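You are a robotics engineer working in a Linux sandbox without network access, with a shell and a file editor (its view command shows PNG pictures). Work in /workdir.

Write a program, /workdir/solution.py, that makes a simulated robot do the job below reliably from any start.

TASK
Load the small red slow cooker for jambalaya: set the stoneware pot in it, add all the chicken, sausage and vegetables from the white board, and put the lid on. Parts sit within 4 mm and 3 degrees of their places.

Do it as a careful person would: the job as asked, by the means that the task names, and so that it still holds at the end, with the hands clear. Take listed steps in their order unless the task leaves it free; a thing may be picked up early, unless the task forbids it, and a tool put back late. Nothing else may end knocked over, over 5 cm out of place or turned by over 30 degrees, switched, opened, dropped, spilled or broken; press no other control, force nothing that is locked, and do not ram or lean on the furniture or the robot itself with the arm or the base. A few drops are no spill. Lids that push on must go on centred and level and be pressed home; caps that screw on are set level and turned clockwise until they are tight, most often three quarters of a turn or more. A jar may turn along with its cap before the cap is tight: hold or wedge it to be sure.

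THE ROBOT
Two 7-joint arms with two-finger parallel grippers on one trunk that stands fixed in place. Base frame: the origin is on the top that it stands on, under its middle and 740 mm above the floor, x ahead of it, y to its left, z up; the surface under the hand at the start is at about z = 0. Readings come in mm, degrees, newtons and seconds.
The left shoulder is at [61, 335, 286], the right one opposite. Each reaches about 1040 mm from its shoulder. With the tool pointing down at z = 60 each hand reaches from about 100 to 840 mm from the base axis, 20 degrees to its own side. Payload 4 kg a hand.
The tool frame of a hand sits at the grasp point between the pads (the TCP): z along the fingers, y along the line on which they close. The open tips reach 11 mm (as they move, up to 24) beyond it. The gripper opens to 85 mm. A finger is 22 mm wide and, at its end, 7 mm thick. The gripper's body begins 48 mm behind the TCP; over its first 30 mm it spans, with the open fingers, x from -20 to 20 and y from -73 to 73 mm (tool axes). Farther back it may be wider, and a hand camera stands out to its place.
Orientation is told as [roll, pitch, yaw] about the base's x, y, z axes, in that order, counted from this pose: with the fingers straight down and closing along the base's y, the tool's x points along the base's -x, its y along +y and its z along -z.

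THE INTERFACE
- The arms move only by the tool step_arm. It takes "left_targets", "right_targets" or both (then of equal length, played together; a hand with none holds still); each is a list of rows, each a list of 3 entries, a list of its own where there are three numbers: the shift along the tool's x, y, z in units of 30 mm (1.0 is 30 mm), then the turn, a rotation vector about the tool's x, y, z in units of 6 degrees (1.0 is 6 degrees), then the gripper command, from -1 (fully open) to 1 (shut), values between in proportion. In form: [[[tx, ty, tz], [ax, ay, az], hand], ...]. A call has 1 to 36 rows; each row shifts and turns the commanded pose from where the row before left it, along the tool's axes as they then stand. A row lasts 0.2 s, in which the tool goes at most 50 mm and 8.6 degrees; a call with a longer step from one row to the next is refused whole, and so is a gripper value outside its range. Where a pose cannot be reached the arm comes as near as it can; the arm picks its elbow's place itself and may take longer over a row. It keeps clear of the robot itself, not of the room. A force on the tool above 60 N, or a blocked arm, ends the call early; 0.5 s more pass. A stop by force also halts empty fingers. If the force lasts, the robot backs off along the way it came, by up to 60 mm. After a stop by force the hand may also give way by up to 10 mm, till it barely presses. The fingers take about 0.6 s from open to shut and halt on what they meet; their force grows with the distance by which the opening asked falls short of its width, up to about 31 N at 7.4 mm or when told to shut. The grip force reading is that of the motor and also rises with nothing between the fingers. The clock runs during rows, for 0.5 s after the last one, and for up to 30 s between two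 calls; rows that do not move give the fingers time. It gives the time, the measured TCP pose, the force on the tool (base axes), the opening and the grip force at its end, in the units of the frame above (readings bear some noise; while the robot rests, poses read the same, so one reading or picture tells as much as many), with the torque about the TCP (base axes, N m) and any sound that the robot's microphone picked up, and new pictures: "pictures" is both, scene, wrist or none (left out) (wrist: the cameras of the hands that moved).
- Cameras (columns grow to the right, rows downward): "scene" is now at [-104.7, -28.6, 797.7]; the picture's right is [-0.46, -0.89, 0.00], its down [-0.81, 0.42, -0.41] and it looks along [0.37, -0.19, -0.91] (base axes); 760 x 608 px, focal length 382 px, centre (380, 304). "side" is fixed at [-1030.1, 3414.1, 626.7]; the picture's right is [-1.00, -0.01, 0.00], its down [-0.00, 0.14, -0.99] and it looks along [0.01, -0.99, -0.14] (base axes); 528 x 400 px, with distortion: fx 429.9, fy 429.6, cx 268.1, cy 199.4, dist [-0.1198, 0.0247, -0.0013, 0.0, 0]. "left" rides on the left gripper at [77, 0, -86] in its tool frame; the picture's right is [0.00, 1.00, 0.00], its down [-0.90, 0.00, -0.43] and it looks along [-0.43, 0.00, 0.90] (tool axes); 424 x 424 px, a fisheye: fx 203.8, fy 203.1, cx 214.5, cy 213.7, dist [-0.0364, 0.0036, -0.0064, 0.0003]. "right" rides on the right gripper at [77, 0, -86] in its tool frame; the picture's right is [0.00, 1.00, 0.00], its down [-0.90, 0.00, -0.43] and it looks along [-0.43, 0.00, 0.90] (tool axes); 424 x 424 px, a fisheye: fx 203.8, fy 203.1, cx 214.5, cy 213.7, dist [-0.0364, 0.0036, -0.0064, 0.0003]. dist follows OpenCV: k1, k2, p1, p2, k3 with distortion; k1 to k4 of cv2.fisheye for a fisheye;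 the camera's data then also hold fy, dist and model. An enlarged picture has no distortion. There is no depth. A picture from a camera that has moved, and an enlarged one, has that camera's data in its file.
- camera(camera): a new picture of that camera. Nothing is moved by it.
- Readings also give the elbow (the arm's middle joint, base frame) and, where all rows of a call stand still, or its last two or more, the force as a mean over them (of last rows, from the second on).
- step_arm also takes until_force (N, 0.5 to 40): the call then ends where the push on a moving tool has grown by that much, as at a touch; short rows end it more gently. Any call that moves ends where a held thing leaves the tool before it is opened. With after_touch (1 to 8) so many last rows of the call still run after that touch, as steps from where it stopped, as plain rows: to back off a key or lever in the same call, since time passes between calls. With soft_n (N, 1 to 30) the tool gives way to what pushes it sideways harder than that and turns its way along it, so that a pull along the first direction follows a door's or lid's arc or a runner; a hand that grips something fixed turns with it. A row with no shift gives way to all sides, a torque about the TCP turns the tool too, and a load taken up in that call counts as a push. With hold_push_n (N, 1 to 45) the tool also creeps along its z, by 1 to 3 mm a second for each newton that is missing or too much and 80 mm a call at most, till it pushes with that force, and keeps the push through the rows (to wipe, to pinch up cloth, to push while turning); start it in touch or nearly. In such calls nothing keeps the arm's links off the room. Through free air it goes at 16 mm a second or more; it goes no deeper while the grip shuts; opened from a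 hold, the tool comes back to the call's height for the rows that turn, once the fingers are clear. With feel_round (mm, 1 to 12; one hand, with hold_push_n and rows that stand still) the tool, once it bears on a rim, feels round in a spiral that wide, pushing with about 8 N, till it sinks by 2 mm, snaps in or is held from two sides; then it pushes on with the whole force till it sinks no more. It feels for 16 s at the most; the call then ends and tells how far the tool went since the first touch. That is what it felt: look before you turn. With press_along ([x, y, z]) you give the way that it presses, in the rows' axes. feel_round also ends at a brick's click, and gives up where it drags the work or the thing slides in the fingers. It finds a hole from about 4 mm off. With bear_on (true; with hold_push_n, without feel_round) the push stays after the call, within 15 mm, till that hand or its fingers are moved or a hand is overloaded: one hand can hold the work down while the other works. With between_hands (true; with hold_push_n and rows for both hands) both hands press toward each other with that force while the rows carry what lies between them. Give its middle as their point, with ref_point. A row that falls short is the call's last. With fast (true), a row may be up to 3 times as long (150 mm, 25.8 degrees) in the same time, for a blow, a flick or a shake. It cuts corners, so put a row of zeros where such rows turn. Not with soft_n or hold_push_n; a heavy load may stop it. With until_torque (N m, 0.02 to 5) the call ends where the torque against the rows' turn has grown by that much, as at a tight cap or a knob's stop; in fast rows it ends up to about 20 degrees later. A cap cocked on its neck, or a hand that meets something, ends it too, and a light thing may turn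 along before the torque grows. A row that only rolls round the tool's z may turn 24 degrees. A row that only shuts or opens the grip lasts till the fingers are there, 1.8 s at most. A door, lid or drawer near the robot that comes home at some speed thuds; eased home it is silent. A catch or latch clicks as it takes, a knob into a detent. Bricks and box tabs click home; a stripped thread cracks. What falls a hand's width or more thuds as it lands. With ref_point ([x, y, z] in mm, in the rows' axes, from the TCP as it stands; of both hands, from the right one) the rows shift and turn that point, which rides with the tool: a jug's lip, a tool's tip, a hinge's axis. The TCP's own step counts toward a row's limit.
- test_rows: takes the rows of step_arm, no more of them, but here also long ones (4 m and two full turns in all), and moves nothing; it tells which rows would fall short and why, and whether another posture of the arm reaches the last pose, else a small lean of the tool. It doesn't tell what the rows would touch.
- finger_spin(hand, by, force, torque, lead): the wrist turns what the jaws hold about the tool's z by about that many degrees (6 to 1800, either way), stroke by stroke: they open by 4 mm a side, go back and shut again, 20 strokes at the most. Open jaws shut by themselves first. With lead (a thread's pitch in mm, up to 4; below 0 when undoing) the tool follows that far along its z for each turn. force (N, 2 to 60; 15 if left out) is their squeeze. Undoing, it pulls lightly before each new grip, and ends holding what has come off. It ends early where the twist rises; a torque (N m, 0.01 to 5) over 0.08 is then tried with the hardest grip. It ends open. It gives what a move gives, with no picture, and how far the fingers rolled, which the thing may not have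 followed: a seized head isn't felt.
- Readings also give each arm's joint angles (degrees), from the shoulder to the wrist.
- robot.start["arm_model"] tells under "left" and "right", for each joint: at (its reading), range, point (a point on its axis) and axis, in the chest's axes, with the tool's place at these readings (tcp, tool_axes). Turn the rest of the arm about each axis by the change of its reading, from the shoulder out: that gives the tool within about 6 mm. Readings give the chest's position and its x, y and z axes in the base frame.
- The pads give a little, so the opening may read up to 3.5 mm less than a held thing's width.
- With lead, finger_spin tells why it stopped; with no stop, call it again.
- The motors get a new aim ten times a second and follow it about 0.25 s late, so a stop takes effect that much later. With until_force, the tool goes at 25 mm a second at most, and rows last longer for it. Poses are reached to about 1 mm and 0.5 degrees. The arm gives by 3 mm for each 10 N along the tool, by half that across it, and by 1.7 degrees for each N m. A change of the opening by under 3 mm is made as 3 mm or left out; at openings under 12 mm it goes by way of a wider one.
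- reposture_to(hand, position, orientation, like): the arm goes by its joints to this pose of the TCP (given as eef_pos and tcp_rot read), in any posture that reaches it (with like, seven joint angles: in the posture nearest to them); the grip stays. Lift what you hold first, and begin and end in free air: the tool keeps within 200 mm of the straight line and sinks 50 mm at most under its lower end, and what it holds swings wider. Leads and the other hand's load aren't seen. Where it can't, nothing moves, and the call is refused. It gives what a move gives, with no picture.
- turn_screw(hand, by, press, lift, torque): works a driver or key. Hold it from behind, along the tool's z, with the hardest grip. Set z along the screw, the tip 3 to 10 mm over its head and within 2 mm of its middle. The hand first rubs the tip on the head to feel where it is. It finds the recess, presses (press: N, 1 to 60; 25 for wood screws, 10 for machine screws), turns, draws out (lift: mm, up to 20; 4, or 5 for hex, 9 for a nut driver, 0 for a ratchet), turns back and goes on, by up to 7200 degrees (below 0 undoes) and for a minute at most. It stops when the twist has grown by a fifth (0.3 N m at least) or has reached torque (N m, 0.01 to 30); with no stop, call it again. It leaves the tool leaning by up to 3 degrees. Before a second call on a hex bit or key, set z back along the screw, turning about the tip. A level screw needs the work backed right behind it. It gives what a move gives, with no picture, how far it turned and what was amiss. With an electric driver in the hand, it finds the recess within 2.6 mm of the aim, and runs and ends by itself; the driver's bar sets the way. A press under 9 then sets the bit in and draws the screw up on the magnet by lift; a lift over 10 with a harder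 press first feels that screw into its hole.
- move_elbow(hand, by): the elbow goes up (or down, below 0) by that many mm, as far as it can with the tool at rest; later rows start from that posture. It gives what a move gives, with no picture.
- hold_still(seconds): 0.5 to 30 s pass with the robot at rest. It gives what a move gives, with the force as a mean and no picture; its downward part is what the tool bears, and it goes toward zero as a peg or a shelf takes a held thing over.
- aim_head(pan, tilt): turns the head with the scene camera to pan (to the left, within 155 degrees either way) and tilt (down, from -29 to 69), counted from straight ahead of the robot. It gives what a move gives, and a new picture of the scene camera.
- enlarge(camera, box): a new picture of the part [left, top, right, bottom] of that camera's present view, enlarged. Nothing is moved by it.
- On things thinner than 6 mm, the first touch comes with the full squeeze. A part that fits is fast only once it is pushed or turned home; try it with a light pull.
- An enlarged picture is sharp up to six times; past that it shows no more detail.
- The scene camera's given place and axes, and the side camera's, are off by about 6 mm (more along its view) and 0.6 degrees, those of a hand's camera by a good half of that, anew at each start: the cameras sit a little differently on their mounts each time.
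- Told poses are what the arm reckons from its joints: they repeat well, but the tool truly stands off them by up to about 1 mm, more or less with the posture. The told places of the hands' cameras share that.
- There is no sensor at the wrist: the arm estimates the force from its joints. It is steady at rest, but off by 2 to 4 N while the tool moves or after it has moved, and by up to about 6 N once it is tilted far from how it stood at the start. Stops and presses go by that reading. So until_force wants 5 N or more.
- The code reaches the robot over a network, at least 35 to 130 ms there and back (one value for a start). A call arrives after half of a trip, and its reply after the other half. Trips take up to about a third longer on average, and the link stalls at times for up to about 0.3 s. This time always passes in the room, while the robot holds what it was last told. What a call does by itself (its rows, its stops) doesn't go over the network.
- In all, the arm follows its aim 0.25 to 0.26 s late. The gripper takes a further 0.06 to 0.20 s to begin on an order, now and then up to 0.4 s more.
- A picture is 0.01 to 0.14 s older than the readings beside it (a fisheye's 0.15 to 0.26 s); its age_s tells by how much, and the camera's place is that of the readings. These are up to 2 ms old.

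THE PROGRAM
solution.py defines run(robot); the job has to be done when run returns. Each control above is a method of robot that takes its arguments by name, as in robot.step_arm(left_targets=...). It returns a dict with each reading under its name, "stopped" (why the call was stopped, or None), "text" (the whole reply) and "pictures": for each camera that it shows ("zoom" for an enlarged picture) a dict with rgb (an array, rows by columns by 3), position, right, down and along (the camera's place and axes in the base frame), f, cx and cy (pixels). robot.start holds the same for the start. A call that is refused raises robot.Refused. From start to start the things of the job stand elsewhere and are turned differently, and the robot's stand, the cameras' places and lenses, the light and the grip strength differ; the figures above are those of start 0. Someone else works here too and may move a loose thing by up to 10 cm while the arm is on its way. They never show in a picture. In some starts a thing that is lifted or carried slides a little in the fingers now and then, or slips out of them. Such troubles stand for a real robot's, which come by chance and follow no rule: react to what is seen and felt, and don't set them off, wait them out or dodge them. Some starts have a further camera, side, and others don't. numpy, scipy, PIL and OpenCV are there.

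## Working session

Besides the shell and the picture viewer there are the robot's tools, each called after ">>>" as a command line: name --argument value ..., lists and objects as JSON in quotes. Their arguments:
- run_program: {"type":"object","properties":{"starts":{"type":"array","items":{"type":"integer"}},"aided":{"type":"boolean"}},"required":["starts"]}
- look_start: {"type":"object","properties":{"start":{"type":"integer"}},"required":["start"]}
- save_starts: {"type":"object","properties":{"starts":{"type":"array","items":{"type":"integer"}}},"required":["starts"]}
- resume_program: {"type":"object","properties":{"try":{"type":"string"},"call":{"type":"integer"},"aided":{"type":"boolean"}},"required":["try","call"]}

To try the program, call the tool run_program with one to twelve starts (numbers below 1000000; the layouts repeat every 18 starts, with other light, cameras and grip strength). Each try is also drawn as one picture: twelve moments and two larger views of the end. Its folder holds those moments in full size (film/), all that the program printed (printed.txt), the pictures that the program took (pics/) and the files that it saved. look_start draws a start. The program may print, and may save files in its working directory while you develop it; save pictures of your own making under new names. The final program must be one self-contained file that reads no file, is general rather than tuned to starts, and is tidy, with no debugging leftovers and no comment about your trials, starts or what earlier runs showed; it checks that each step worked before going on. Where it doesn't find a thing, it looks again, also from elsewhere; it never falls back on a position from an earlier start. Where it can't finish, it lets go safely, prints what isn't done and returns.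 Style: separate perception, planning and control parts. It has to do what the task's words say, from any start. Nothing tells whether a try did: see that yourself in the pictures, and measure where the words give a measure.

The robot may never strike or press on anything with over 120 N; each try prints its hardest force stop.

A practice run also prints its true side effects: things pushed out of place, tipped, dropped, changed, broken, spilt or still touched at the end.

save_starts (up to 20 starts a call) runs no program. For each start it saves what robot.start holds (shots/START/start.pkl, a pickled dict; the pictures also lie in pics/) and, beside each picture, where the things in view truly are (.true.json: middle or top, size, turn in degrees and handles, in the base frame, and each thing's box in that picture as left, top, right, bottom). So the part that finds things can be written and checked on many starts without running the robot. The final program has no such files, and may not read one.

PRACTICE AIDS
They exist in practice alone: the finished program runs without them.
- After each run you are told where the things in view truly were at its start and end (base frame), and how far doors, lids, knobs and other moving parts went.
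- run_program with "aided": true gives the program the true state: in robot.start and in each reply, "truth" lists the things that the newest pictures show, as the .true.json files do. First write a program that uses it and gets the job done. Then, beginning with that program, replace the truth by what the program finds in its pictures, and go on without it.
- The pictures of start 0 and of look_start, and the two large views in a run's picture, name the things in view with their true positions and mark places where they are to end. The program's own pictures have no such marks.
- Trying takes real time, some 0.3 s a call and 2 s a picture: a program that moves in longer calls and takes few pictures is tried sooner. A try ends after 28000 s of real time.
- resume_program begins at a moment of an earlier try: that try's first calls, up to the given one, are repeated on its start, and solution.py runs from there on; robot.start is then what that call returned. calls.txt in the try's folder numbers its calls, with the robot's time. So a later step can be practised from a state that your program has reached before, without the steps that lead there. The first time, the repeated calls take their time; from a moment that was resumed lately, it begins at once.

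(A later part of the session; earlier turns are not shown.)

```bash
cd /workdir && cat src/0_head.py src/2_plan.py
```

```text
"""Loads the small slow cooker: pot in, food in (in the recipe's order), lid on.

Lengths are millimetres and angles degrees, in the robot's base frame.
The file has four parts: perception, planning, control, and the job itself.
"""
import contextlib
import itertools
from dataclasses import dataclass, field

import cv2
import numpy as np
from scipy import ndimage, optimize
from scipy.spatial.transform import Rotation

# What the leaflet puts into the pot, in its order.
RECIPE = {"chicken": 2, "sausage": 3, "onion": 1, "pepper": 1, "celery": 2, "tomato": 2}

# Shapes of the things.
COOKER_R, COOKER_WELL_R, COOKER_TOP = 114.0, 96.0, 118.0
COOKER_HANDLE_R, COOKER_HANDLE_Z = 134.0, 80.0
POT_R, POT_RECESS_R, POT_INNER_R, POT_BODY_R = 108.0, 99.0, 84.5, 90.5
POT_TOP, POT_LEDGE, POT_FLANGE, POT_FLOOR = 96.0, 88.0, 82.0, 6.0
POT_LUG_R, POT_TAPER = 127.0, 0.095
POT_SEAT = COOKER_TOP - POT_FLANGE
LID_R, LID_DOME, LID_TOP, KNOB_R = 96.0, 28.0, 51.0, 14.0
BOARD_TOP, FOOD_MIDDLE, FOOD_R = 8.0, 15.0, 16.0
LEAFLET_WIDTH, LEAFLET_TOP, LEAFLET_DEPTH = 420.0, 265.0, 140.0

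# The robot.
SIDES = ("left", "right")
TOOL_DOWN = np.diag([-1.0, 1.0, -1.0])
CAMERA_AT = np.array([77.0, 0.0, -86.0])
FULL_OPENING = 85.0
SAFE_HEIGHT = 195.0
UP = np.array([0.0, 0.0, 1.0])


class Failure(Exception):
    """A step could not be done."""


def unit(vector):
    vector = np.asarray(vector, float)
    return vector / np.linalg.norm(vector, axis=-1, keepdims=True)


def heading(angle):
    """Level unit vector(s) at an angle from the x axis."""
    a = np.radians(angle)
    return np.stack([np.cos(a), np.sin(a), np.zeros_like(a)], -1)


def bearing(vector):
    return np.degrees(np.arctan2(vector[1], vector[0]))


def wrap(angle, period=360.0):
    return (angle + period / 2) % period - period / 2


def turn(axis, angle):
    return Rotation.from_rotvec(unit(axis) * angle, degrees=True).as_matrix()


def at_height(place, z):
    return np.array([place[0], place[1], z], float)


def level_distance(a, b):
    return float(np.hypot(a[0] - b[0], a[1] - b[1]))


@dataclass
class Pose:
    p: np.ndarray
    R: np.ndarray

    def shifted(self, by):
        return Pose(self.p + by, self.R)

    def turned(self, about, rotation):
        return Pose(about + rotation @ (self.p - about), rotation @ self.R)

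    def gap(self, other):
        """Distance and angle to another pose."""
        angle = Rotation.from_matrix(other.R @ self.R.T).magnitude()
        return np.linalg.norm(other.p - self.p), np.degrees(angle)

    def toward(self, other, share):
        spin = Rotation.from_matrix(other.R @ self.R.T).as_rotvec()
        return Pose(self.p + share * (other.p - self.p),
                    Rotation.from_rotvec(share * spin).as_matrix() @ self.R)


# ---------------------------------------------------------------------------
# Planning
# ---------------------------------------------------------------------------

def tip_reach(opening):
    """How far the finger tips stand beyond the TCP."""
    return 24.0 - 57.0 + np.sqrt(57.0 ** 2 - (opening / 2 - 6.2) ** 2)


def hand_balls(opening):
    """Balls (x, y, z, radius) in the tool frame: the fingers, and the rest of the hand."""
    half, tip = opening / 2, tip_reach(opening)
    fingers = [(x, s * (half + out), tip - back, r)
               for s in (-1, 1) for x in (-6.5, 6.5)
               for out, back, r in ((3.5, 4.5, 4.5), (4, 14, 5), (5, 25, 6), (7, 36, 7.5))]
    body = [(0, s * y, z, r) for s in (-1, 1)
            for y, z, r in ((half + 13, tip - 50, 15), (38 + 0.42 * half, -58, 18), (42, -82, 21))]
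    body += [(0, 0, -72, 26), (0, 0, -102, 38), (0, 0, -135, 42), (78, 0, -97, 21), (52, 0, -103, 13)]
    body += [(58, y, -150, 22) for y in (-28, 0, 28)]
    return np.array(fingers, float), np.array(body, float)


def spin_z(angles):
    c, s, o = np.cos(angles), np.sin(angles), np.zeros_like(angles)
    return np.stack([c, -s, o, s, c, o, o, o, o + 1], -1).reshape(-1, 3, 3)


def spin_y(angles):
    c, s, o = np.cos(angles), np.sin(angles), np.zeros_like(angles)
    return np.stack([c, o, s, o, o + 1, o, -s, o, c], -1).reshape(-1, 3, 3)


class Kinematics:
    """One arm's geometry. All methods work on many postures at once."""

    # Inside these joint ranges the arm follows rows with the least joint motion.
    LOW = np.array([-150.0, -105, -150, 14, -150, -106, -150])
    HIGH = np.array([150.0, 105, 150, 139, 150, 106, 150])
    LINK_R = 46.0

    def __init__(self, start, side):
        model = start["arm_model"][side]
        chest, origin = np.array(start["chest axes"]).T, np.array(start["chest position"])
        self.at = np.array(model["at"])
        self.points = np.array(model["point"]) @ chest.T + origin
        self.axes = unit(np.array(model["axis"]) @ chest.T)
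        self.tcp = chest @ np.array(model["tcp"]) + origin
        self.tool = Rotation.from_matrix(chest @ np.array(model["tool_axes"]).T).as_matrix()
        self.skew = np.array([np.cross(np.eye(3), a) for a in self.axes])
        tcp, tool, points, axes = (v[0] for v in self.forward(np.zeros((1, 7))))
        self.shoulder = at_height(points[0], points[1, 2])
        self.upper, self.fore = points[3, 2] - points[1, 2], points[5, 2] - points[3, 2]
        self.hand = tcp[2] - points[5, 2]
        across = unit(axes[1] * [1, 1, 0])
        self.frame = np.stack([np.cross(across, UP), across, UP], 1)
        self.signs = np.sign([a @ (across if i % 2 else UP) for i, a in enumerate(axes)])
        self.tool_at_zero = self.frame.T @ tool

    def forward(self, q):
        """TCP, tool axes, and a point and the axis of each joint."""
        angle = np.radians(q - self.at)[:, :, None, None]
        spins = np.eye(3) + np.sin(angle) * self.skew + (1 - np.cos(angle)) * (self.skew @ self.skew)
        R, t = np.tile(np.eye(3), (len(q), 1, 1)), np.zeros((len(q), 3))
        points, axes = [], []
        for i in range(7):
            points.append(R @ self.points[i] + t)
            axes.append(R @ self.axes[i])
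            R = R @ spins[:, i]
            t = points[-1] - R @ self.points[i]
        return R @ self.tcp + t, R @ self.tool, np.stack(points, 1), np.stack(axes, 1)

    def pose(self, q):
        p, R, _, _ = self.forward(q[None])
        return Pose(p[0], R[0])

    def settle(self, q, p, R, rounds):
        """Least joint motion from q to the poses; also tells which were reached."""
        for _ in range(rounds + 1):
            now, axes_now, points, axes = self.forward(q)
            error = np.concatenate([(p - now) / 1000, np.cross(axes_now, R, axis=1).sum(2) / 2], 1)
            J = np.concatenate([np.cross(axes, now[:, None] - points) / 1000, axes], 2)
            gain = np.linalg.solve(J.transpose(0, 2, 1) @ J + 1e-5 * np.eye(6), error[..., None])
            q = q + np.clip(np.degrees(J @ gain)[..., 0], -20, 20)
        return q, np.abs(error).max(1) < 2e-3

    def within(self, q):
        return np.all((q >= self.LOW) & (q <= self.HIGH), -1)

    def postures(self, poses, rolls=(-50, -25, 0, 25, 50)):
        """Elbow-up postures for the poses, and for each the index of its pose."""
        index = np.repeat(np.arange(len(poses)), len(rolls))
        p, R = np.array([a.p for a in poses])[index], np.array([a.R for a in poses])[index]
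        wrist = (p - self.hand * R[:, :, 2] - self.shoulder) @ self.frame
        bend = ((wrist ** 2).sum(1) - self.upper ** 2 - self.fore ** 2) / (2 * self.upper * self.fore)
        t4 = np.arccos(np.clip(bend, -1, 1)) * self.signs[3]
        t3 = np.radians(np.tile(rolls, len(poses)).astype(float))
        lower = np.stack([np.sin(t4) * np.cos(t3), np.sin(t4) * np.sin(t3), np.cos(t4)], 1) * self.fore
        out = np.hypot(wrist[:, 0], wrist[:, 1]) * self.signs[3]
        skew = np.arcsin(np.clip(lower[:, 1] / out, -1, 1))
        t1 = np.arctan2(wrist[:, 1] / out, wrist[:, 0] / out) - skew
        t2 = np.arctan2(out * np.cos(skew), wrist[:, 2]) - np.arctan2(lower[:, 0], lower[:, 2] + self.upper)
        forearm = self.frame @ spin_z(t1) @ spin_y(t2) @ spin_z(t3) @ spin_y(t4)
        W = forearm.transpose(0, 2, 1) @ R @ self.tool_at_zero.T
        s = self.signs[5]
        t6 = s * np.arccos(np.clip(W[:, 2, 2], -1, 1))
        t5, t7 = np.arctan2(s * W[:, 1, 2], s * W[:, 0, 2]), np.arctan2(s * W[:, 2, 1], -s * W[:, 2, 0])
        q = wrap(np.degrees(np.stack([t1, t2, t3, t4, t5, t6, t7], 1)) * self.signs)
        q, reached = self.settle(q, p, R, 3)
        good = reached & self.within(q)
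        return q[good], index[good]

    def balls(self, q, opening):
        """Balls of the fingers, of the rest of the hand, and of the arm's links."""
        p, R, points, _ = self.forward(q)
        parts = []
        for local in hand_balls(opening):
            centres = p[:, None] + local[:, :3] @ R.transpose(0, 2, 1)
            parts.append(np.concatenate([centres, np.broadcast_to(local[:, 3:], (len(q), len(local), 1))], 2))
        chain = (points[:, 1], points[:, 3], points[:, 5], p - 175 * R[:, :, 2])
        links = [a + (b - a) * s for a, b, n in zip(chain, chain[1:], (8, 7, 3)) for s in np.arange(1, n + 1) / n]
        radii = np.full((len(q), len(links), 1), self.LINK_R)
        radii[:, (6, 7, 8, 14)] += 12
        return parts + [np.concatenate([np.stack(links, 1), radii], 2)]

    def column(self):
        """Balls of the fixed part, from the table to the shoulder."""
        return np.array([(*self.shoulder[:2], z, 50.0) for z in np.linspace(20, self.shoulder[2], 7)])


def ring_distance(points, centre, inner, outer, top):
    """Distance of points to an upright tube that stands on the table."""
    r = np.hypot(points[..., 0] - centre[0], points[..., 1] - centre[1])
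    side = np.maximum(r - outer, inner - r) if inner else r - outer
    above = points[..., 2] - top
    return np.hypot(np.maximum(side, 0), np.maximum(above, 0)) + np.minimum(np.maximum(side, above), 0)


def ball_distance(points, balls):
    flat = points.reshape(-1, 3)
    squares = (flat ** 2).sum(1)[:, None] - 2 * flat @ balls[:, :3].T + (balls[:, :3] ** 2).sum(1)
    return (np.sqrt(np.maximum(squares, 0)) - balls[:, 3]).min(1).reshape(points.shape[:-1])


MAST = np.array([(0, 0, 15, 54), (0, 0, 55, 48)]
                + [(x, y, 108, 24) for x in range(-100, 70, 20) for y in (-9, 9)]
                + [(-0.2 * z + 20, 0, z, 32) for z in range(130, 700, 35)] + [(-105, 0, 780, 90)], float)


def tab_balls(vessel, angle, radius, aside, z, size):
    """Balls for a pair of parts that stand out of a vessel, at an angle from its handles."""
    yaw = vessel.yaw + angle
    return np.array([(*vessel.centre + r * heading(yaw) + s * heading(yaw + 90) + z * UP, size)
                     for r in (-radius, radius) for s in (-aside, 0, aside)])


class Obstacles:
    """What the arms must keep off, as simple solids: the scene without the thing to be handled, and further balls."""

    def __init__(self, scene, balls=(), without=None):
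        (self.back_wall, self.side_wall), self.leaflets = scene.walls, scene.leaflets
        cooker, pot, lid = (None if thing is without else thing for thing in (scene.cooker, scene.pot, scene.lid))
        self.tubes, balls = [], [MAST, *balls]
        if cooker:
            self.tubes += [(cooker.centre, COOKER_WELL_R, COOKER_R, COOKER_TOP)]
            if cooker.yaw is not None:
                balls += [tab_balls(cooker, 0, 120, 20, 70, 15), tab_balls(cooker, 90, 114, 25, 50, 15)]
        if pot:
            self.tubes += [(pot.centre, POT_INNER_R - 2, POT_R, pot.centre[2] + POT_TOP)]
            if pot.yaw is not None:
                balls += [tab_balls(pot, 0, 116, 16, POT_TOP - 10, 11)]
        if lid:
            self.tubes += [(lid.centre, 0, r, lid.centre[2] + z)
                           for r, z in ((LID_R, 12), (0.7 * LID_R, LID_DOME), (KNOB_R, LID_TOP))]
        self.balls = np.vstack(balls)

    def in_sight(self, eye, place):
        """Whether the line from a place to the eye is clear."""
        return self.distance(np.linspace(place, eye, 40)[:30]).min() > 0

    def in_the_open(self, place):
        """Whether a piece of food could lie at this place."""
        inside = any(level_distance(place, centre) < outer for centre, _, outer, _ in self.tubes)
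        return not inside and place[0] > -40 and self.distance(place + [[0, 0, 0], [12, 0, 0]]).min() > 4

    def distance(self, points):
        x, y, z = np.moveaxis(points, -1, 0)
        nearest = np.minimum(self.back_wall - x, y - self.side_wall)
        slant = np.hypot(LEAFLET_TOP, LEAFLET_DEPTH)
        for a, b in self.leaflets:
            along = unit(b - a)
            s = (x - a[0]) * along[0] + (y - a[1]) * along[1]
            behind = (x - a[0]) * along[1] - (y - a[1]) * along[0]
            face = np.maximum((z * LEAFLET_DEPTH - behind * LEAFLET_TOP) / slant, z - LEAFLET_TOP)
            beside = np.maximum(-s, s - np.linalg.norm(b - a))
            nearest = np.minimum(nearest, np.maximum(face, beside))
        for tube in self.tubes:
            nearest = np.minimum(nearest, ring_distance(points, *tube))
        return np.minimum(nearest, ball_distance(points, self.balls))


@dataclass
class Plan:
    """A chosen route. The hand rises to lead[0], then crosses to lead[1], by the path's postures if there are any."""
    index: int
    lead: list
    path: list
    route: list
    score: float


class Planner:
    """Finds postures and paths for one arm among obstacles."""

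    # Room that the links want more than the hand does.
    LINK_MARGIN = 12.0

    def __init__(self, kinematics, obstacles, opening):
        self.kin, self.obstacles, self.opening = kinematics, obstacles, opening

    def room(self, q, fingers=True):
        """Least free space around the arm in each posture."""
        tips, hand, links = self.kin.balls(q, self.opening)
        body = np.concatenate([hand, links + [0, 0, 0, self.LINK_MARGIN]], 1)
        free = np.minimum(self.obstacles.distance(body[..., :3]), body[..., 2] - 20) - body[..., 3]
        outer = np.concatenate([hand, links[:, -4:]], 1)
        own = ball_distance(outer[..., :3], self.kin.column()) - outer[..., 3] - self.LINK_MARGIN
        folded = np.linalg.norm(hand[:, :, None, :3] - links[:, None, :5, :3], axis=3).min(2) - hand[..., 3]
        least = np.min([free.min(1), own.min(1), folded.min(1) - self.kin.LINK_R - self.LINK_MARGIN], 0)
        if fingers:
            least = np.minimum(least, (self.obstacles.distance(tips[..., :3]) - tips[..., 3]).min(1))
        return least

    def follow(self, q, routes, fingers=True):
        """Foresees how postures follow straight rows through their routes of poses.

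        Returns the last postures and the least room on the way (-inf where out of reach).
        """
        least = self.room(q, fingers)
        p, R, _, _ = self.kin.forward(q)
        for poses in zip(*routes):
            shift = np.array([a.p for a in poses]) - p
            spin = Rotation.from_matrix(np.array([a.R for a in poses]) @ R.transpose(0, 2, 1)).as_rotvec()
            steps = int(np.ceil(max(np.linalg.norm(shift, axis=1).max() / 25,
                                    np.linalg.norm(spin, axis=1).max() / 0.12, 1)))
            part = Rotation.from_rotvec(spin / steps).as_matrix()
            least[np.linalg.norm(spin, axis=1) > np.radians(170)] = -np.inf  # half a turn may go either way
            for _ in range(steps):
                p, R = p + shift / steps, part @ R
                before = q
                q, reached = self.kin.settle(q, p, R, 2)
                sound = reached & self.kin.within(q) & (np.abs(q - before).max(1) < 18)
                least = np.where(sound, np.minimum(least, self.room(q, fingers)), -np.inf)
        return q, least

    def sweep_room(self, a, b, lowest):
        """Least room on the straight joint path from a to b; the TCP has to stay above lowest."""
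        q = np.linspace(a, b, int(np.abs(b - a).max() / 2.5) + 2)
        if self.kin.forward(q)[0][:, 2].min() < lowest:
            return -np.inf
        return self.room(q).min()

    def path(self, start, goal, wanted=20.0):
        """Postures that lead from start to goal by straight joint paths, or None."""
        ends = np.array([start, goal])
        needed = min(wanted, self.room(ends).min() - 3)
        lowest = min(self.kin.forward(ends)[0][:, 2].min() - 15, 120)

        def clear(a, b):
            return bool(self.sweep_room(a, b, lowest) >= needed)

        if clear(start, goal):
            return [goal]
        random = np.random.default_rng(0)
        for spread in (12, 25, 45):
            share = random.uniform(0, 1, (400, 1))
            vias = start + share * (goal - start) + random.normal(0, spread, (400, 7))
            vias = np.clip(vias, self.kin.LOW, self.kin.HIGH)
            vias = vias[(self.room(vias) > needed + 10) & (self.kin.forward(vias)[0][:, 2] > lowest + 30)]
            vias = vias[np.argsort(np.linalg.norm(vias - start, axis=1) + np.linalg.norm(vias - goal, axis=1))][:60]
            firsts, lasts = [], []
            for via in vias:
                first, last = clear(start, via), clear(via, goal)
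                if first and last:
                    return [via, goal]
                firsts += [via] * first
                lasts += [via] * last
            for a, b in itertools.product(firsts[:8], lasts[:8]):
                if clear(a, b):
                    return [a, b, goal]
        return None

    def choose(self, now, routes, costs, wanted=15.0, fingers=True, safe=SAFE_HEIGHT):
        """The best of some routes of poses, with the way to its first pose; None if all are blocked."""
        here = self.kin.pose(now)
        leads = [[here.shifted(UP * max(safe - here.p[2], 0)), first.shifted(UP * max(safe - first.p[2], 0))]
                 for first, *_ in routes]
        q, index = self.kin.postures([lead[1] for lead in leads])
        raised, _ = self.follow(now[None], [leads[0][:1]])
        straight, lead_room = self.follow(np.repeat(raised, len(routes), 0), [lead[1:] for lead in leads])
        direct = np.flatnonzero(lead_room >= min(wanted, self.room(raised)[0] - 1))
        q, index = np.vstack([straight[direct], q]), np.r_[direct, index]
        free = self.room(q) > 3
        q, index, by_rows = q[free], index[free], (np.arange(len(q)) < len(direct))[free]
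        if not len(q):
            return None
        _, room = self.follow(q, [routes[i] for i in index], fingers)
        effort = np.abs(q - now).max(1) * np.where(by_rows, 0.02, 0.05) + 3 * ~by_rows + 0.02 * np.abs(q[:, 2])
        score = np.minimum(room, wanted) - effort - np.asarray(costs)[index]
        for j in [j for j in np.argsort(-score) if room[j] > 1][:5]:
            path = [] if by_rows[j] else self.path(raised[0], q[j])
            if path is not None:
                return Plan(index[j], leads[index[j]], path, routes[index[j]], score[j])
        return None


def pointing_down(yaw):
    return turn(UP, yaw) @ TOOL_DOWN


def camera_pose(eye, R):
    """Tool pose with these axes that puts the hand camera at the eye."""
    return Pose(eye - R @ CAMERA_AT, R)


def look_poses(target, distance, lean, yaws):
    """Tool poses whose camera looks at the target from a distance, along lines that lean so far from upright."""
    tilts = [turn(heading(azimuth), lean) for azimuth in (range(0, 360, 45) if lean else [0])]
    return [camera_pose(target + distance * tilt @ UP, tilt @ pointing_down(yaw)) for tilt in tilts for yaw in yaws]


def backed(pose, distance):
    """The pose drawn back along the fingers."""
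    return pose.shifted(-distance * pose.R[:, 2])


def rim_grip(centre, azimuth, flip, lean=40.0):
    """Tool pose that pinches the pot's rim with the outer finger tip under the flange, on the wall."""
    out, s, c = heading(azimuth), np.sin(np.radians(lean)), np.cos(np.radians(lean))
    along, across = -s * out - c * UP, c * out - s * UP
    flange = (POT_R - 0.6) * out + (POT_FLANGE + 0.6) * UP
    inner = max((POT_INNER_R * out + POT_LEDGE * UP, POT_RECESS_R * out + POT_TOP * UP), key=lambda v: -v @ across)
    width = (flange - inner) @ across
    depth = (POT_R - 0.6 - POT_BODY_R) / (s - POT_TAPER * c)
    tcp = flange + (depth - tip_reach(width)) * along - width / 2 * across
    y = across * flip
    return Pose(centre + tcp, np.stack([np.cross(y, along), y, along], 1))


def pot_release(pose):
    """From where the outer finger rests on the cooker: tilt the pot's far side down, open, slip out, back off."""
    out = -unit(pose.R[:, 2] * [1, 1, 0])
    tilted = pose.shifted(3 * UP)
    tilted = tilted.turned(backed(tilted, -tip_reach(20)).p, turn(np.cross(out, UP), 7.5))
    opened = tilted.shifted(-6 * tilted.R[:, 1] * np.sign(tilted.R[:, 1] @ out))
    clear = opened.shifted(26 * out)
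    return [tilted, opened, clear, backed(clear, 60)]


def pot_routes(pot, cooker):
    """Ways to carry the pot: before the grip, the grip, five poses aloft, in the cooker, and the release."""
    routes, costs = [], []
    least = wrap(cooker.yaw - pot.yaw, 180)
    twists = (least, least - np.copysign(180, least))
    for aside, lug, flip, twist in itertools.product(range(30, 151, 8), (0, 180), (-1, 1), twists):
        def held(share, z):
            place = pot.centre + share * (cooker.centre - pot.centre)
            return rim_grip(at_height(place, z), pot.yaw + lug + aside + share * twist, flip)
        grip, lowest = held(0, 0), held(1, POT_SEAT + 26)
        aloft = [held(share, COOKER_TOP + 28) for share in np.linspace(0, 1, 5)]
        routes.append([backed(grip, 70), grip, *aloft, lowest, *pot_release(lowest)])
        costs.append(0.02 * abs(twist))
    return routes, costs


def lug_routes(pot, cooker):
    """Ways to pinch the seated pot across a lug and slide it toward its place: above, pinch, the slide, above."""
    twist = wrap(cooker.yaw - pot.yaw, 180)
    twist = np.clip(twist + np.clip(0.15 * twist, -0.6, 0.6), -40, 40)  # the fingers give a little
    shift = (cooker.centre - pot.centre) * [1, 1, 0]
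    shares = np.linspace(0, 1, int(abs(twist) / 8) + 2)[1:]
    routes = []
    for yaw, flip in itertools.product((pot.yaw, pot.yaw + 180), (-90, 90)):
        middle = pot.centre + (POT_INNER_R + POT_LUG_R) / 2 * heading(yaw) + (POT_TOP + 5) * UP
        pinch = Pose(middle, pointing_down(yaw + flip))
        slide = [pinch.turned(pot.centre, turn(UP, share * twist)).shifted(share * shift) for share in shares]
        routes.append([backed(pinch, 60), pinch, *slide, backed(slide[-1], 60)])
    return routes, np.zeros(len(routes))


def piece_routes(piece, pitches, rolls):
    """Ways to take a piece of food (before the grip, the grip, lifted, drawn back), with costs and widths."""
    yaws = np.arange(0, 180, 7.5)
    extents = piece.outline @ heading(yaws + 90)[:, :2].T
    widths, middles = np.ptp(extents, axis=0), (extents.max(0) + extents.min(0)) / 2
    unsteady = widths - ndimage.minimum_filter1d(widths, 7, mode="wrap")
    choices = []
    for yaw, width, middle, wobble in zip(yaws, widths, middles, unsteady):
        place = at_height(piece.centre + middle * heading(yaw + 90), BOARD_TOP)
        aside = np.linspace(width / 2 + 4, width / 2 + 20, 9)
        footprint = (place + np.linspace(-14, 14, 9)[:, None, None] * heading(yaw)
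                     + np.r_[-aside, aside][:, None] * heading(yaw + 90))
        raised, taken = read_ground(piece.view, footprint)
        ground = BOARD_TOP if raised > 0.06 else 0.0
        choices.append((2 * wobble + 0.3 * width + 0.5 * ground + 60 * taken, yaw, at_height(place, ground), width))
    choices.sort(key=lambda choice: choice[0])
    routes, costs, across = [], [], []
    for cost, yaw, place, width in choices[:12]:
        for flip, pitch, roll in itertools.product((0, 180), pitches, rolls):
            R = turn(heading(yaw + 90), pitch) @ turn(heading(yaw), roll) @ pointing_down(yaw + flip)
            dip = 11 * abs(R[2, 0]) + (width / 2 + 18) * abs(R[2, 1])
            tips = place + 11 * R[:, 2] * [1, 1, 0] + (2.5 + dip) * UP
            grip = backed(Pose(tips, R), tip_reach(20))
            routes.append([backed(grip, 85), grip, grip.shifted(12 * UP), backed(grip.shifted(12 * UP), 85)])
            costs.append(cost - choices[0][0] + 0.12 * abs(pitch) + 0.4 * abs(roll))
            across.append(width)
    return routes, np.array(costs), across


def drop_routes(pot, contents):
    """Ways to let a piece go just over the pot's floor, or over the food where that is full: above, and in it."""
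    spots = [pot.centre + r * heading(a) for r, step in ((50, 20), (25, 60), (0, 360)) for a in range(0, 360, step)]
    free = np.array([np.linalg.norm((contents - spot)[:, :2], axis=1).min(initial=26) for spot in spots])
    routes, costs = [], []
    for i, yaw in itertools.product(np.argsort(-free, kind="stable")[:12], range(0, 360, 30)):
        low = Pose(spots[i] + (POT_FLOOR + 53 - free[i] + tip_reach(20)) * UP, pointing_down(yaw))
        routes.append([Pose(at_height(low.p, SAFE_HEIGHT), low.R), low])
        costs.append(-0.5 * free[i] - 0.08 * level_distance(spots[i], pot.centre))
    return routes, costs


def lid_routes(lid, pot):
    """Ways to carry the lid by its knob: before the grip, the grip, aloft, over the pot, on the pot."""
    routes, costs = [], []
    to_tcp = (LID_TOP - 15 + tip_reach(2 * KNOB_R)) * UP
    for yaw, twist in itertools.product(range(0, 360, 20), (-60, -30, 0, 30, 60)):
        grip = Pose(lid.centre + to_tcp, pointing_down(yaw))
        seated = Pose(pot.centre + POT_LEDGE * UP + to_tcp, pointing_down(yaw + twist))
        over = seated.shifted(26 * UP)
        routes.append([backed(grip, 85), grip, Pose(at_height(grip.p, over.p[2]), grip.R), over, seated])
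        costs.append(0.04 * abs(twist))
    return routes, costs
```

```bash
cd /workdir && cat src/3_control.py
```

```text
# ---------------------------------------------------------------------------
# Control
# ---------------------------------------------------------------------------

class Link:
    """Calls the robot and keeps its latest readings."""

    def __init__(self, robot):
        self.robot, self.latest = robot, robot.start

    def call(self, control, **arguments):
        reply = getattr(self.robot, control)(**arguments)
        if "left_eef_pos" in reply:
            self.latest = reply
        watch(self,control,reply)  #D
        return reply


class Arm:
    """Moves one arm and its gripper, and keeps track of the commanded pose."""

    MAX_ROWS = 36

    def __init__(self, link, side):
        self.link, self.side = link, side
        self.kin = Kinematics(link.robot.start, side)
        self.camera = Camera()
        self.aim, self.opening = self.pose, FULL_OPENING

    def reading(self, name):
        return np.array(self.link.latest[f"{self.side}_{name}"], float)

    @property
    def pose(self):
        R = Rotation.from_euler("xyz", self.reading("tcp_rot"), degrees=True).as_matrix()
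        return Pose(self.reading("eef_pos"), R @ TOOL_DOWN)

    @property
    def q(self):
        return self.reading("joint angles")

    @property
    def width(self):
        return float(self.reading("gripper_width"))

    @property
    def holds(self):
        """Whether the fingers bear on something."""
        return self.width > 8 and self.reading("grasp_force") > 0.7

    def row(self, start, end, opening):
        spin = Rotation.from_matrix(start.R.T @ end.R).as_rotvec(degrees=True)
        return [(start.R.T @ (end.p - start.p) / 30).tolist(), (spin / 6).tolist(),
                float(np.clip(1 - 2 * opening / FULL_OPENING, -1, 1))]

    def play(self, poses, openings, **options):
        """One row per pose. Returns why the arm stopped early, or None."""
        for first in range(0, len(poses), self.MAX_ROWS):
            part = slice(first, first + self.MAX_ROWS)
            rows = [self.row(*step) for step in zip([self.aim] + poses[part], poses[part], openings[part])]
            reply = self.link.call("step_arm", **{f"{self.side}_targets": rows}, **options)
            self.opening = openings[part][-1]
            trouble = reply["stopped"] or ("out of reach" if "out of reach" in reply["text"] else None)
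            self.aim = self.pose if trouble else poses[part][-1]
            if trouble:
                return trouble
        return None

    def move(self, *route, speed=150.0, spin=30.0, opening=None, rest=0, **options):
        """Straight rows through the route's poses, eased in and out (mm and degrees a second)."""
        poses, last = [], self.aim
        for goal in route:
            distance, angle = last.gap(goal)
            if distance < 0.2 and angle < 0.1 and opening is None:
                continue
            count = int(np.ceil(5 * max(distance / speed, angle / spin, 0.01)))
            steps = np.ones(count) if count < 2 else np.r_[0.5, np.ones(count - 1), 0.5]
            poses += [last.toward(goal, share) for share in np.cumsum(steps) / steps.sum()]
            last = goal
        poses += [last] * rest
        return self.play(poses, [self.opening if opening is None else opening] * len(poses), **options)

    def feel(self, goal, slack=1.0, speed=20.0, force=7.0):
        """Goes to the goal but stops at a touch. A stop short of the slack counts if it recurs. Gives the way left."""
        left = np.inf
        for _ in range(4):
            stopped = self.move(goal, speed=speed, until_force=force)
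            before, left = left, self.aim.gap(goal)[0]
            print('  feel',round(left,1),stopped and stopped[:70],self.reading('force'))  #D
            if not stopped or left < slack or before - left < 3:
                break
        return left

    def grip(self, opening, rest=2):
        self.play([self.aim] * rest, [opening] * rest)
        return self.width

    def pinch(self, width):
        """Closes on a soft thing in small steps, till it is just held.

        The gripper makes no moves under 3 mm, so each step opens a little first.
        """
        for opening in np.arange(width + 5, 13, -1.5):
            self.play([self.aim] * 3, [opening + 4.7, opening, opening])
            if self.reading("grasp_force") > 0.4: print('   pinch',round(opening,1),self.width,self.reading("grasp_force"))  #D
            if self.reading("grasp_force") > 2.5:
                return True
        return False

    def let_go(self, opening, away):
        self.grip(opening, 3)
        self.move(away, speed=90)

    def look(self):
        """A picture of the hand camera, taken at rest."""
        self.link.call("hold_still", seconds=0.5)
        return View(self.link.call("camera", camera=self.side)["pictures"][self.side], self.camera)

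    def sync(self):
        """Takes the measured pose for the commanded one; for a hand that bears no load."""
        pose = self.pose
        self.aim = Pose(pose.p, self.aim.R if self.aim.gap(pose)[1] < 1 else pose.R)

    def approach(self, plan, speed=200.0, spin=38.0):
        """Brings the hand to the first pose of a plan. Returns why the arm stopped early, or None."""
        raised, above = plan.lead
        route = [self.aim.shifted(raised.p - self.kin.pose(self.q).p), above, plan.route[0]]
        if plan.path:
            trouble = self.move(route[0], speed=speed) or self.travel(plan.path)
            if trouble:
                return trouble
            route = route[1:]
        return self.move(*route, speed=speed, spin=spin)

    def travel(self, path):
        """Goes by the joints through the postures. Returns why the arm stopped early, or None."""
        for goal in path:
            start = self.q
            legs = int(np.ceil(np.abs(goal - start).max() / 45 + 1e-6))
            for q in np.linspace(start, goal, legs + 1)[1:]:
                pose = self.kin.pose(q)
                angles = Rotation.from_matrix(pose.R @ TOOL_DOWN).as_euler("xyz", degrees=True)
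                try:
                    reply = self.link.call("reposture_to", hand=self.side, position=pose.p.tolist(),
                                           orientation=angles.tolist(), like=q.tolist())
                except self.link.robot.Refused as refusal:
                    return str(refusal)
                self.aim = self.pose if reply["stopped"] else pose
                if reply["stopped"]:
                    return reply["stopped"]
        return None
```

```bash
cd /workdir && cat src/4_task.py
```

```text
# ---------------------------------------------------------------------------
# The job
# ---------------------------------------------------------------------------

ALL_YAWS = range(0, 360, 30)


class Worker:
    """Both arms and what is known of the scene: gets the hands about, and finds and measures things."""

    def __init__(self, robot):
        self.link = Link(robot)
        self.arms = [Arm(self.link, side) for side in SIDES]
        self.overviews = [View(robot.start["pictures"][arm.side], arm.camera) for arm in self.arms]
        self.scene = Scene(find_walls(self.overviews))
        self.parked, self.calibrated = set(), set()
        self.surveys = []

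    def other(self, arm):
        return self.arms[1 - self.arms.index(arm)]

    def nearest_arm(self, vessel):
        return min(self.arms, key=lambda arm: level_distance(arm.kin.shoulder, vessel.centre))

    def fixtures(self):
        return Obstacles(self.scene, [arm.kin.column() for arm in self.arms])

    def planner(self, arm, without=None, balls=(), opening=None):
        other = self.other(arm)
        body = [other.kin.column()] + [part[0] for part in other.kin.balls(other.q[None], other.opening)]
        return Planner(arm.kin, Obstacles(self.scene, body + list(balls), without), opening or arm.opening)

    def plan_to(self, arm, poses, costs=0.0, safe=SAFE_HEIGHT):
        routes = [[pose] for pose in poses]
        return self.planner(arm).choose(arm.q, routes, costs + np.zeros(len(poses)), wanted=30.0, safe=safe)

    def begin(self, arm, plan):
        """Brings the hand to the first pose of a plan."""
        if plan is None:
            raise Failure("there is no free way for the arm")
        self.parked.discard(arm)
        arm.sync()
        trouble = arm.approach(plan)
        if trouble or plan.score<3: show(arm,f'  begin path {len(plan.path)} score {plan.score:.1f} {trouble}')  #D
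        if trouble:
            raise Failure(f"the {arm.side} arm was stopped ({trouble})")

    def park(self, arm):
        """Folds the arm up on its own side."""
        if arm not in self.parked:
            azimuths = np.sign(arm.kin.shoulder[1]) * np.arange(0, 91, 10.0)
            poses = [Pose(at_height(arm.kin.shoulder + 290 * heading(a), 330), pointing_down(a + 180))
                     for a in azimuths]
            with contextlib.suppress(Failure):
                self.begin(arm, self.plan_to(arm, poses, -0.2 * np.abs(azimuths), safe=330))
                self.parked.add(arm)

    def look_at(self, arm, target, distance, yaws=ALL_YAWS, leans=(0, 12, 25), safe=SAFE_HEIGHT):
        """A view of the target from as nearly straight above as can be; None if the arm can't get there."""
        self.park(self.other(arm))
        fixtures, plans = self.fixtures(), []
        for lean in leans:
            poses = [pose for pose in look_poses(target, distance, lean, yaws)
                     if not lean or fixtures.in_sight(pose.p + pose.R @ CAMERA_AT, target + 10 * UP)]
            plan = poses and self.plan_to(arm, poses, 0.4 * lean, safe)
            plans += [plan] if plan else []
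            if plan and plan.score > 8 - 0.4 * lean:
                break
        try:
            self.begin(arm, max(plans, key=lambda plan: plan.score, default=None))
        except Failure:
            return None
        return arm.look()

    def survey(self):
        """Looks the whole table over, from other places each time, and lists what is there."""
        scene, views = self.scene, []
        shift = (0, -110, 60, -50)[len(self.surveys) % 4]
        xs, y = [170 + 0.4 * shift, 420 + 0.4 * shift], 330.0 + shift
        while True:
            for x in xs:
                view = self.look_at(self.arms[int(y < -60)], np.array([x, y, 0]), 470, leans=(0,), safe=330)
                views += [view] if view else []
            scene.walls = find_walls(self.overviews + views)
            last = scene.walls[1] + 180
            if y < last + 60:
                break
            xs, y = xs[::-1], max(y - 230, last)
        self.surveys.append(views)
        self.overviews += views
        scene.leaflets = find_leaflets(self.overviews, scene.walls[0])
        scene.find_vessels(views)
        if scene.cooker:
            pieces = [piece for view in views for piece in self.sightings(view, Grid.around(view.eye, 360, 2.0))]
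            scene.food = []
            scene.note(sorted((p for p in pieces if p.slant < 36), key=lambda p: -p.slant))
        report(self)  #D

    def sightings(self, view, grid):
        fixtures = self.fixtures()
        return [piece for piece in find_pieces(view, grid, self.scene.cooker)
                if fixtures.in_the_open(piece.centre) and fixtures.in_sight(view.eye, piece.centre)]

    def look_round(self, arm, rim, vessel, doubt, sides=()):
        """Looks at a rim from above its middle and its sides, which places it and calibrates the camera."""
        top, circles = vessel.centre + rim.z * UP, []
        across = bearing(vessel.centre - arm.kin.shoulder) + np.arange(60, 121, 15)
        stations = [(0, 225, across), *[(110 * heading(yaw), 285, ALL_YAWS) for yaw in sides], (0, 225, across + 180)]
        for aside, distance, yaws in stations:
            view = self.look_at(arm, top + aside, distance, yaws, leans=(0,))
            circle = view and find_circle(view, rim, vessel.centre[2], top)
            if circle:
                top = circle.centre
                circles.append(circle)
        foot = calibrate(arm.camera, circles, rim, vessel.centre, doubt) if len(circles) > len(sides) / 2 else None
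        if foot is None:
            raise Failure("the views of the cooker don't agree")
        self.calibrated.add(arm)
        return foot, [circle.view for circle in circles]

    def measure_cooker(self, arm):
        cooker = self.scene.cooker
        guess = rough_yaw(self.surveys[-1], cooker.centre, COOKER_RIM, COOKER_HANDLES)
        for yaw in (guess, guess + 90):
            cooker.centre, views = self.look_round(arm, COOKER_RIM, cooker, 100.0, (yaw, yaw + 180))
            cooker.yaw = find_yaw(views, cooker.centre, COOKER_RIM, COOKER_HANDLES)
            check(self,'cooker',cooker)  #D
            if cooker.yaw is not None:
                return
        raise Failure("the cooker's handles don't show")

    def measure_pot(self, arm):
        """Looks down at the pot, from farther off if it isn't seen at once."""
        for distance in (245, 330, 245):
            known = self.scene.pot
            view = self.look_at(arm, known.centre + POT_TOP * UP, distance)
            pot = view and find_pot(view, known.centre)
            if pot:
                self.scene.place_pot(pot)
                check(self,'pot',pot)  #D
                if level_distance(pot.centre, known.centre) < 25 and pot.yaw is not None:
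                    return
        raise Failure("the pot is not seen")

    def persist(self, step, tries):
        """Runs step(number of the try); after a failure it looks the table over and starts anew."""
        for number in range(tries - 1):
            try:
                return step(number)
            except Failure:
                print('FAILED',step.__name__,sys.exc_info()[1])  #D
                self.survey()
        return step(tries - 1)


class PotSetting:
    """Sets the pot into the cooker, centred and with its lugs over the cooker's handles."""

    def __init__(self, worker):
        self.worker, self.scene = worker, worker.scene

    def put_in(self, tries):
        if not (self.scene.cooker and self.scene.pot):
            raise Failure("the cooker or the pot is not found")
        arm = self.worker.nearest_arm(self.scene.pot)
        if not self.scene.pot_is_in:
            self.worker.measure_cooker(arm)
            self.worker.measure_pot(arm)
            self.carry(arm, recheck=tries < 3)
        self.worker.measure_pot(arm)

    def carry(self, arm, recheck):
        pot, cooker = self.scene.pot, self.scene.cooker
        arm.grip(50)
        plan = self.worker.planner(arm, without=pot).choose(arm.q, *pot_routes(pot, cooker), fingers=False)
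        self.worker.begin(arm, plan)
        before, grip, *aloft, lowest = plan.route[:8]
        print('pot plan',round(plan.score,1),'aside',round(wrap(bearing(grip.p-pot.centre)-pot.yaw,180)))  #D
        if recheck and not stands_there(arm.look(), POT_RIM, pot):
            raise Failure("the pot is not where it was seen")
        if arm.feel(grip, speed=25) > 3 or not 15 < arm.grip(0, 4) < 25:
            arm.let_go(50, before)
            raise Failure("the pot's rim is not gripped")
        show(arm,'pot grip')  #D
        trouble = arm.move(aloft[0], speed=60) or arm.move(*aloft[1:], speed=80, spin=18)
        show(arm,'pot over')  #D
        if not trouble and recheck and not stands_there(arm.look(), COOKER_RIM, cooker):
            trouble = "the cooker is not where it was seen"
        if not trouble and arm.feel(lowest.shifted(-14 * UP), slack=26, force=8) > 26:
            trouble = "the pot doesn't go into the cooker"
        if not arm.holds:
            arm.let_go(50, backed(arm.aim, 60))
            raise Failure("the pot has slipped from the fingers")
        if trouble:
            passed = np.argmin([level_distance(pose.p, arm.aim.p) for pose in aloft])
            arm.move(*aloft[passed::-1], speed=60, spin=18)
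            arm.feel(grip.shifted(-3 * UP), slack=12)
            arm.let_go(50, backed(arm.aim, 70))
            raise Failure(trouble)
        tilted, opened, clear, away = pot_release(Pose(arm.aim.p, lowest.R))
        arm.move(tilted, speed=10, spin=4, rest=2)
        arm.move(opened, speed=10, opening=33, rest=2)
        arm.move(clear, speed=8)
        arm.move(away, speed=60)
        self.scene.pot = Vessel(cooker.centre + POT_SEAT * UP, cooker.yaw)

    def is_true(self, tolerance):
        pot, cooker = self.scene.pot, self.scene.cooker
        print('align',round(level_distance(pot.centre, cooker.centre),1),round(wrap(pot.yaw - cooker.yaw, 180),1))  #D
        return (level_distance(pot.centre, cooker.centre) < 2.0 * tolerance
                and abs(wrap(pot.yaw - cooker.yaw, 180)) < 1.3 * tolerance)

    def align(self):
        """Slides the seated pot by a lug till it sits true."""
        if self.scene.cooker.yaw is None:
            raise Failure("the cooker's handles are hidden under the pot")
        arm = self.worker.nearest_arm(self.scene.pot)
        for tolerance in (1.0, 1.0, 1.0, 1.3, 1.3):
            if self.is_true(tolerance):
                return
            arm.grip(66)
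            routes = lug_routes(self.scene.pot, self.scene.cooker)
            plan = self.worker.planner(arm, without=self.scene.pot).choose(arm.q, *routes, fingers=False)
            self.worker.begin(arm, plan)
            _, pinch, *slide, _ = plan.route
            if arm.feel(pinch) < 3 and 36 < arm.grip(0, 3) < 50:
                arm.move(*slide, speed=12, spin=6, rest=2)
            arm.let_go(66, backed(arm.aim, 60))
            self.worker.measure_pot(arm)
        if not self.is_true(1.8):
            raise Failure("the pot doesn't stay true in the cooker")


class FoodAdding:
    """Brings the food into the pot, piece by piece in the recipe's order."""

    TRIES = 6

    def __init__(self, worker):
        self.worker, self.scene = worker, worker.scene
        self.added, self.tried = [], []

    def add_all(self):
        for kind, count in RECIPE.items():
            self.add_listed([kind])
            for _ in range(2):
                if self.added.count(kind) < count:
                    self.worker.survey()
                    self.add_listed([kind])
        for _ in range(3):
            count = len(self.added)
            self.worker.survey()
            self.add_listed(list(RECIPE))
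            if len(self.added) == count:
                break
        if len(self.added) < sum(RECIPE.values()) and self.scene.food:
            raise Failure("a piece of food can't be picked up")

    def tries_at(self, piece):
        return sum(level_distance(piece.centre, place) < 25 for place in self.tried)

    def add_listed(self, kinds):
        while len(self.tried) < 10 * self.TRIES:
            pieces = [p for p in self.scene.food if p.kind in kinds and self.tries_at(p) < self.TRIES]
            if not pieces:
                return
            piece = min(pieces, key=lambda p: (kinds.index(p.kind), p.centre[1]))
            tries = self.tries_at(piece)
            self.tried.append(piece.centre)
            with contextlib.suppress(Failure):
                self.add(piece, kinds, tries)

    def add(self, piece, kinds, tries):
        arm = self.arm_for(piece)
        if tries >= 4:
            arm = self.worker.other(arm)
        if arm not in self.worker.calibrated:
            self.worker.look_round(arm, POT_RIM, self.scene.pot, 0.7)
        print('piece',piece.kind,piece.centre,arm.side,'tries',tries,'t',arm.link.latest['time_s'])  #D
        piece = self.inspect(arm, piece, tries)
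        if piece is None or piece.kind not in kinds:
            print('  not confirmed',piece and piece.kind)  #D
            return
        route = self.pick(arm, piece, tries)
        try:
            self.drop(arm)
            self.added.append(piece.kind)
        finally:
            if arm.holds:
                self.put_back(arm, piece, route)

    def arm_for(self, piece):
        """The arm that set the pot, unless the other one has clearly more room at the piece."""
        usual = self.worker.nearest_arm(self.scene.pot)
        grips = [route[1] for route in piece_routes(piece, (0, -25, 25), (0,))[0]]
        drops = [Pose(self.scene.pot.centre + 90 * UP, pointing_down(yaw)) for yaw in ALL_YAWS]

        def room(arm):
            postures = arm.kin.postures(grips, rolls=(-30, 0, 30))[0]
            if not len(postures) or not len(arm.kin.postures(drops)[0]):
                return -np.inf
            obstacles = Obstacles(self.scene, [self.worker.other(arm).kin.column()])
            return Planner(arm.kin, obstacles, 50).room(postures).max()

        return max(self.worker.arms, key=lambda arm: min(room(arm), 20) + 6 * (arm is usual))

    def inspect(self, arm, piece, tries):
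        """Looks closely at a listed piece and renews the list around it. Returns its new sighting, or None."""
        yaws = [yaw + 135 * tries for yaw in range(-90, 91, 30)] if tries else ALL_YAWS
        view = self.worker.look_at(arm, piece.centre, 220, yaws)
        if view is None:
            raise Failure("the piece can't be looked at")
        seen = self.worker.sightings(view, Grid.around(piece.centre, 170, 1.25))
        seen.sort(key=lambda p: -level_distance(p.centre, piece.centre))
        self.scene.food.remove(piece)
        self.scene.note([p for p in seen if level_distance(p.centre, piece.centre) < 135])
        return seen[-1] if seen and level_distance(seen[-1].centre, piece.centre) < 20 else None

    def plan_pick(self, arm, piece, tries):
        """The best way to take the piece, upright if there is room, and its width there. Later tries vary it."""
        neighbours = [np.array([(*p.centre, FOOD_R)]) for p in self.scene.food if p is not piece]
        planner, choices = self.worker.planner(arm, balls=neighbours), []
        for pitches, rolls in (((0,), (0,)), ((-24, -12, 12, 24), (0,)), ((-42, -30, 0, 30, 42), (-10, 0, 10))):
            routes, costs, widths = piece_routes(piece, pitches, rolls)
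            costs += np.random.default_rng(tries).uniform(-tries, tries, len(costs))
            plan = planner.choose(arm.q, routes, costs, wanted=12.0)
            choices += [(plan, widths[plan.index])] if plan else []
            if plan and plan.score > 4:
                break
        return max(choices, key=lambda choice: choice[0].score, default=(None, None))

    def pick(self, arm, piece, tries):
        arm.grip(50)
        plan, width = self.plan_pick(arm, piece, tries)
        self.worker.begin(arm, plan)
        before, grip, lifted, away = plan.route
        print('  grasp',piece.centre,'slant',round(piece.slant),'score',round(plan.score,1),'width',round(width),'tcp',grip.p,'lean',round(np.degrees(np.arccos(-grip.R[2,2]))));check(self.worker,'piece',piece)  #D
        if tries < 2:
            seen = find_pieces(arm.look(), Grid.around(piece.centre, 70, 1.25), self.scene.cooker)
            if not any(level_distance(p.centre, piece.centre) < 14 for p in seen):
                raise Failure("the piece is not where it was seen")
        opening = max(width + 18, arm.opening)
        arm.move(backed(grip, 36), speed=100, opening=opening)
        if arm.feel(grip, speed=25, force=6) > 4:
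            arm.move(before, speed=80)
            raise Failure("the fingers don't get down beside the piece")
        if not arm.pinch(width):
            arm.let_go(opening, before)
            raise Failure("the piece is not gripped")
        arm.move(lifted, away, speed=80)
        if not arm.holds:
            raise Failure("the piece has slipped from the fingers")
        self.scene.food.remove(piece)
        return plan.route

    def hover(self, arm):
        """Carries the piece over the middle of the pot. Returns the view from there."""
        for recheck in (True, False):
            pot = self.scene.pot
            poses = [Pose(at_height(pot.centre, SAFE_HEIGHT + 30), pointing_down(yaw)) for yaw in ALL_YAWS]
            self.worker.begin(arm, self.worker.plan_to(arm, poses))
            view = arm.look()
            if not recheck or stands_there(view, POT_RIM, pot):
                return view
            self.worker.measure_pot(arm)

    def drop(self, arm):
        contents = find_contents(self.hover(arm), self.scene.pot)
        opening = arm.width + 12
        routes = drop_routes(self.scene.pot, contents)
        plan = self.worker.planner(arm, opening=opening).choose(arm.q, *routes, wanted=10.0)
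        self.worker.begin(arm, plan)
        above, low = plan.route
        arm.move(backed(low, 25), speed=120)
        arm.feel(low, slack=25, speed=25, force=5)
        print('  drop',low.p-self.scene.pot.centre,'score',round(plan.score,1),'contents',len(contents),'w',arm.width,arm.reading('grasp_force'))  #D
        held = arm.holds
        arm.let_go(opening, above)
        if not held:
            raise Failure("the piece has slipped from the fingers")

    def put_back(self, arm, piece, route):
        before, grip, lifted, away = route
        self.worker.begin(arm, self.worker.planner(arm).choose(arm.q, [[away, lifted]], [0.0]))
        arm.move(lifted, grip.shifted(2 * UP), speed=60)
        arm.let_go(arm.width + 12, before)
        self.scene.note([piece])


class LidClosing:
    """Lays the lid into the pot's recess."""

    def __init__(self, worker):
        self.worker, self.scene = worker, worker.scene

    def put_on(self, tries):
        if not self.scene.lid:
            raise Failure("the lid is not found")
        arm = self.worker.nearest_arm(self.scene.pot)
        self.worker.measure_pot(arm)
        self.measure(arm)
        self.carry(arm, recheck=tries < 3)
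        view = self.measure(arm)
        pot = trace_circle(view, POT_RIM, self.scene.pot.centre)
        print('lid on',pot and self.scene.lid.centre-pot.centre)  #D
        if not pot or level_distance(pot.centre, self.scene.lid.centre) > 3.8:
            raise Failure("the lid is not in the middle of the pot")

    def measure(self, arm):
        """Looks down at the lid, on the table or on the pot. Returns the view."""
        known = self.scene.lid.centre
        view = self.worker.look_at(arm, known, 240)
        circle = view and (trace_circle(view, LID_BAND, known) if known[2] > POT_SEAT else find_lid(view, known))
        if not circle or circle.share < 0.3:
            raise Failure("the lid is not seen")
        self.scene.lid = Vessel(at_height(circle.centre, known[2]))
        check(self.worker,'lid',self.scene.lid)  #D
        return view

    def carry(self, arm, recheck):
        lid, pot = self.scene.lid, self.scene.pot
        arm.grip(55)
        plan = self.worker.planner(arm, without=lid).choose(arm.q, *lid_routes(lid, pot))
        self.worker.begin(arm, plan)
        before, grip, aloft, over, seated = plan.route
        if recheck and not stands_there(arm.look(), LID_BAND if lid.centre[2] > POT_SEAT else LID_RIM, lid):
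            raise Failure("the lid is not where it was seen")
        arm.move(backed(grip, 25), speed=100)
        if arm.feel(grip) > 4 or not 24 < arm.grip(0, 3) < 33:
            arm.let_go(55, before)
            raise Failure("the lid's knob is not gripped")
        trouble = arm.move(aloft, over, speed=90, spin=20)
        place = pot.centre + POT_LEDGE * UP
        if not trouble:
            band = trace_circle(arm.look(), LID_BAND, place + over.p - seated.p, reach=10)
            print('  in hand',band and (band.centre-place,band.share,band.radius))  #D
            if band and band.share > 0.3 and level_distance(band.centre, place) < 10:
                seated = seated.shifted((place - band.centre) * [1, 1, 0])
            arm.move(Pose(at_height(seated.p, over.p[2]), seated.R), speed=20)
            if arm.feel(seated.shifted(-5 * UP), slack=9, speed=12, force=6) > 9.5:
                trouble = "the lid doesn't sink into the pot"
        if not arm.holds:
            arm.let_go(55, backed(arm.aim, 40))
            raise Failure("the lid has slipped from the fingers")
        if trouble:
            arm.move(Pose(at_height(arm.aim.p, aloft.p[2]), arm.aim.R), aloft, speed=90, spin=20)
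            arm.feel(grip.shifted(-3 * UP), slack=12, speed=25)
            arm.let_go(55, before)
            raise Failure(trouble)
        arm.let_go(55, backed(seated, 60))
        self.scene.lid = Vessel(place)


def run(robot):
    worker = Worker(robot)
    pot, food, lid = PotSetting(worker), FoodAdding(worker), LidClosing(worker)
    undone = ["setting the pot in", "adding the food", "putting the lid on"]
    try:
        worker.survey()
        worker.persist(pot.put_in, 5)
        try:
            pot.align()
            undone.remove("setting the pot in")
        except Failure as failure:
            print(f"The pot may not sit true, as {failure}.")
        food.add_all()
        undone.remove("adding the food")
        missing = sum(RECIPE.values()) - len(food.added)
        if missing > 0:
            print(f"{missing} piece(s) of the recipe were not seen going in, and none is left on the table.")
        worker.persist(lid.put_on, 5)
        undone.remove("putting the lid on")
    except (Failure, robot.Refused) as failure:
        print(f"Stopped, as {failure}.")
    for arm in worker.arms:
        worker.park(arm)
    print(f"Not done: {', '.join(undone)}." if undone else "The cooker is loaded.")
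    print('end',worker.link.latest['time_s'],food.added)  #D
```

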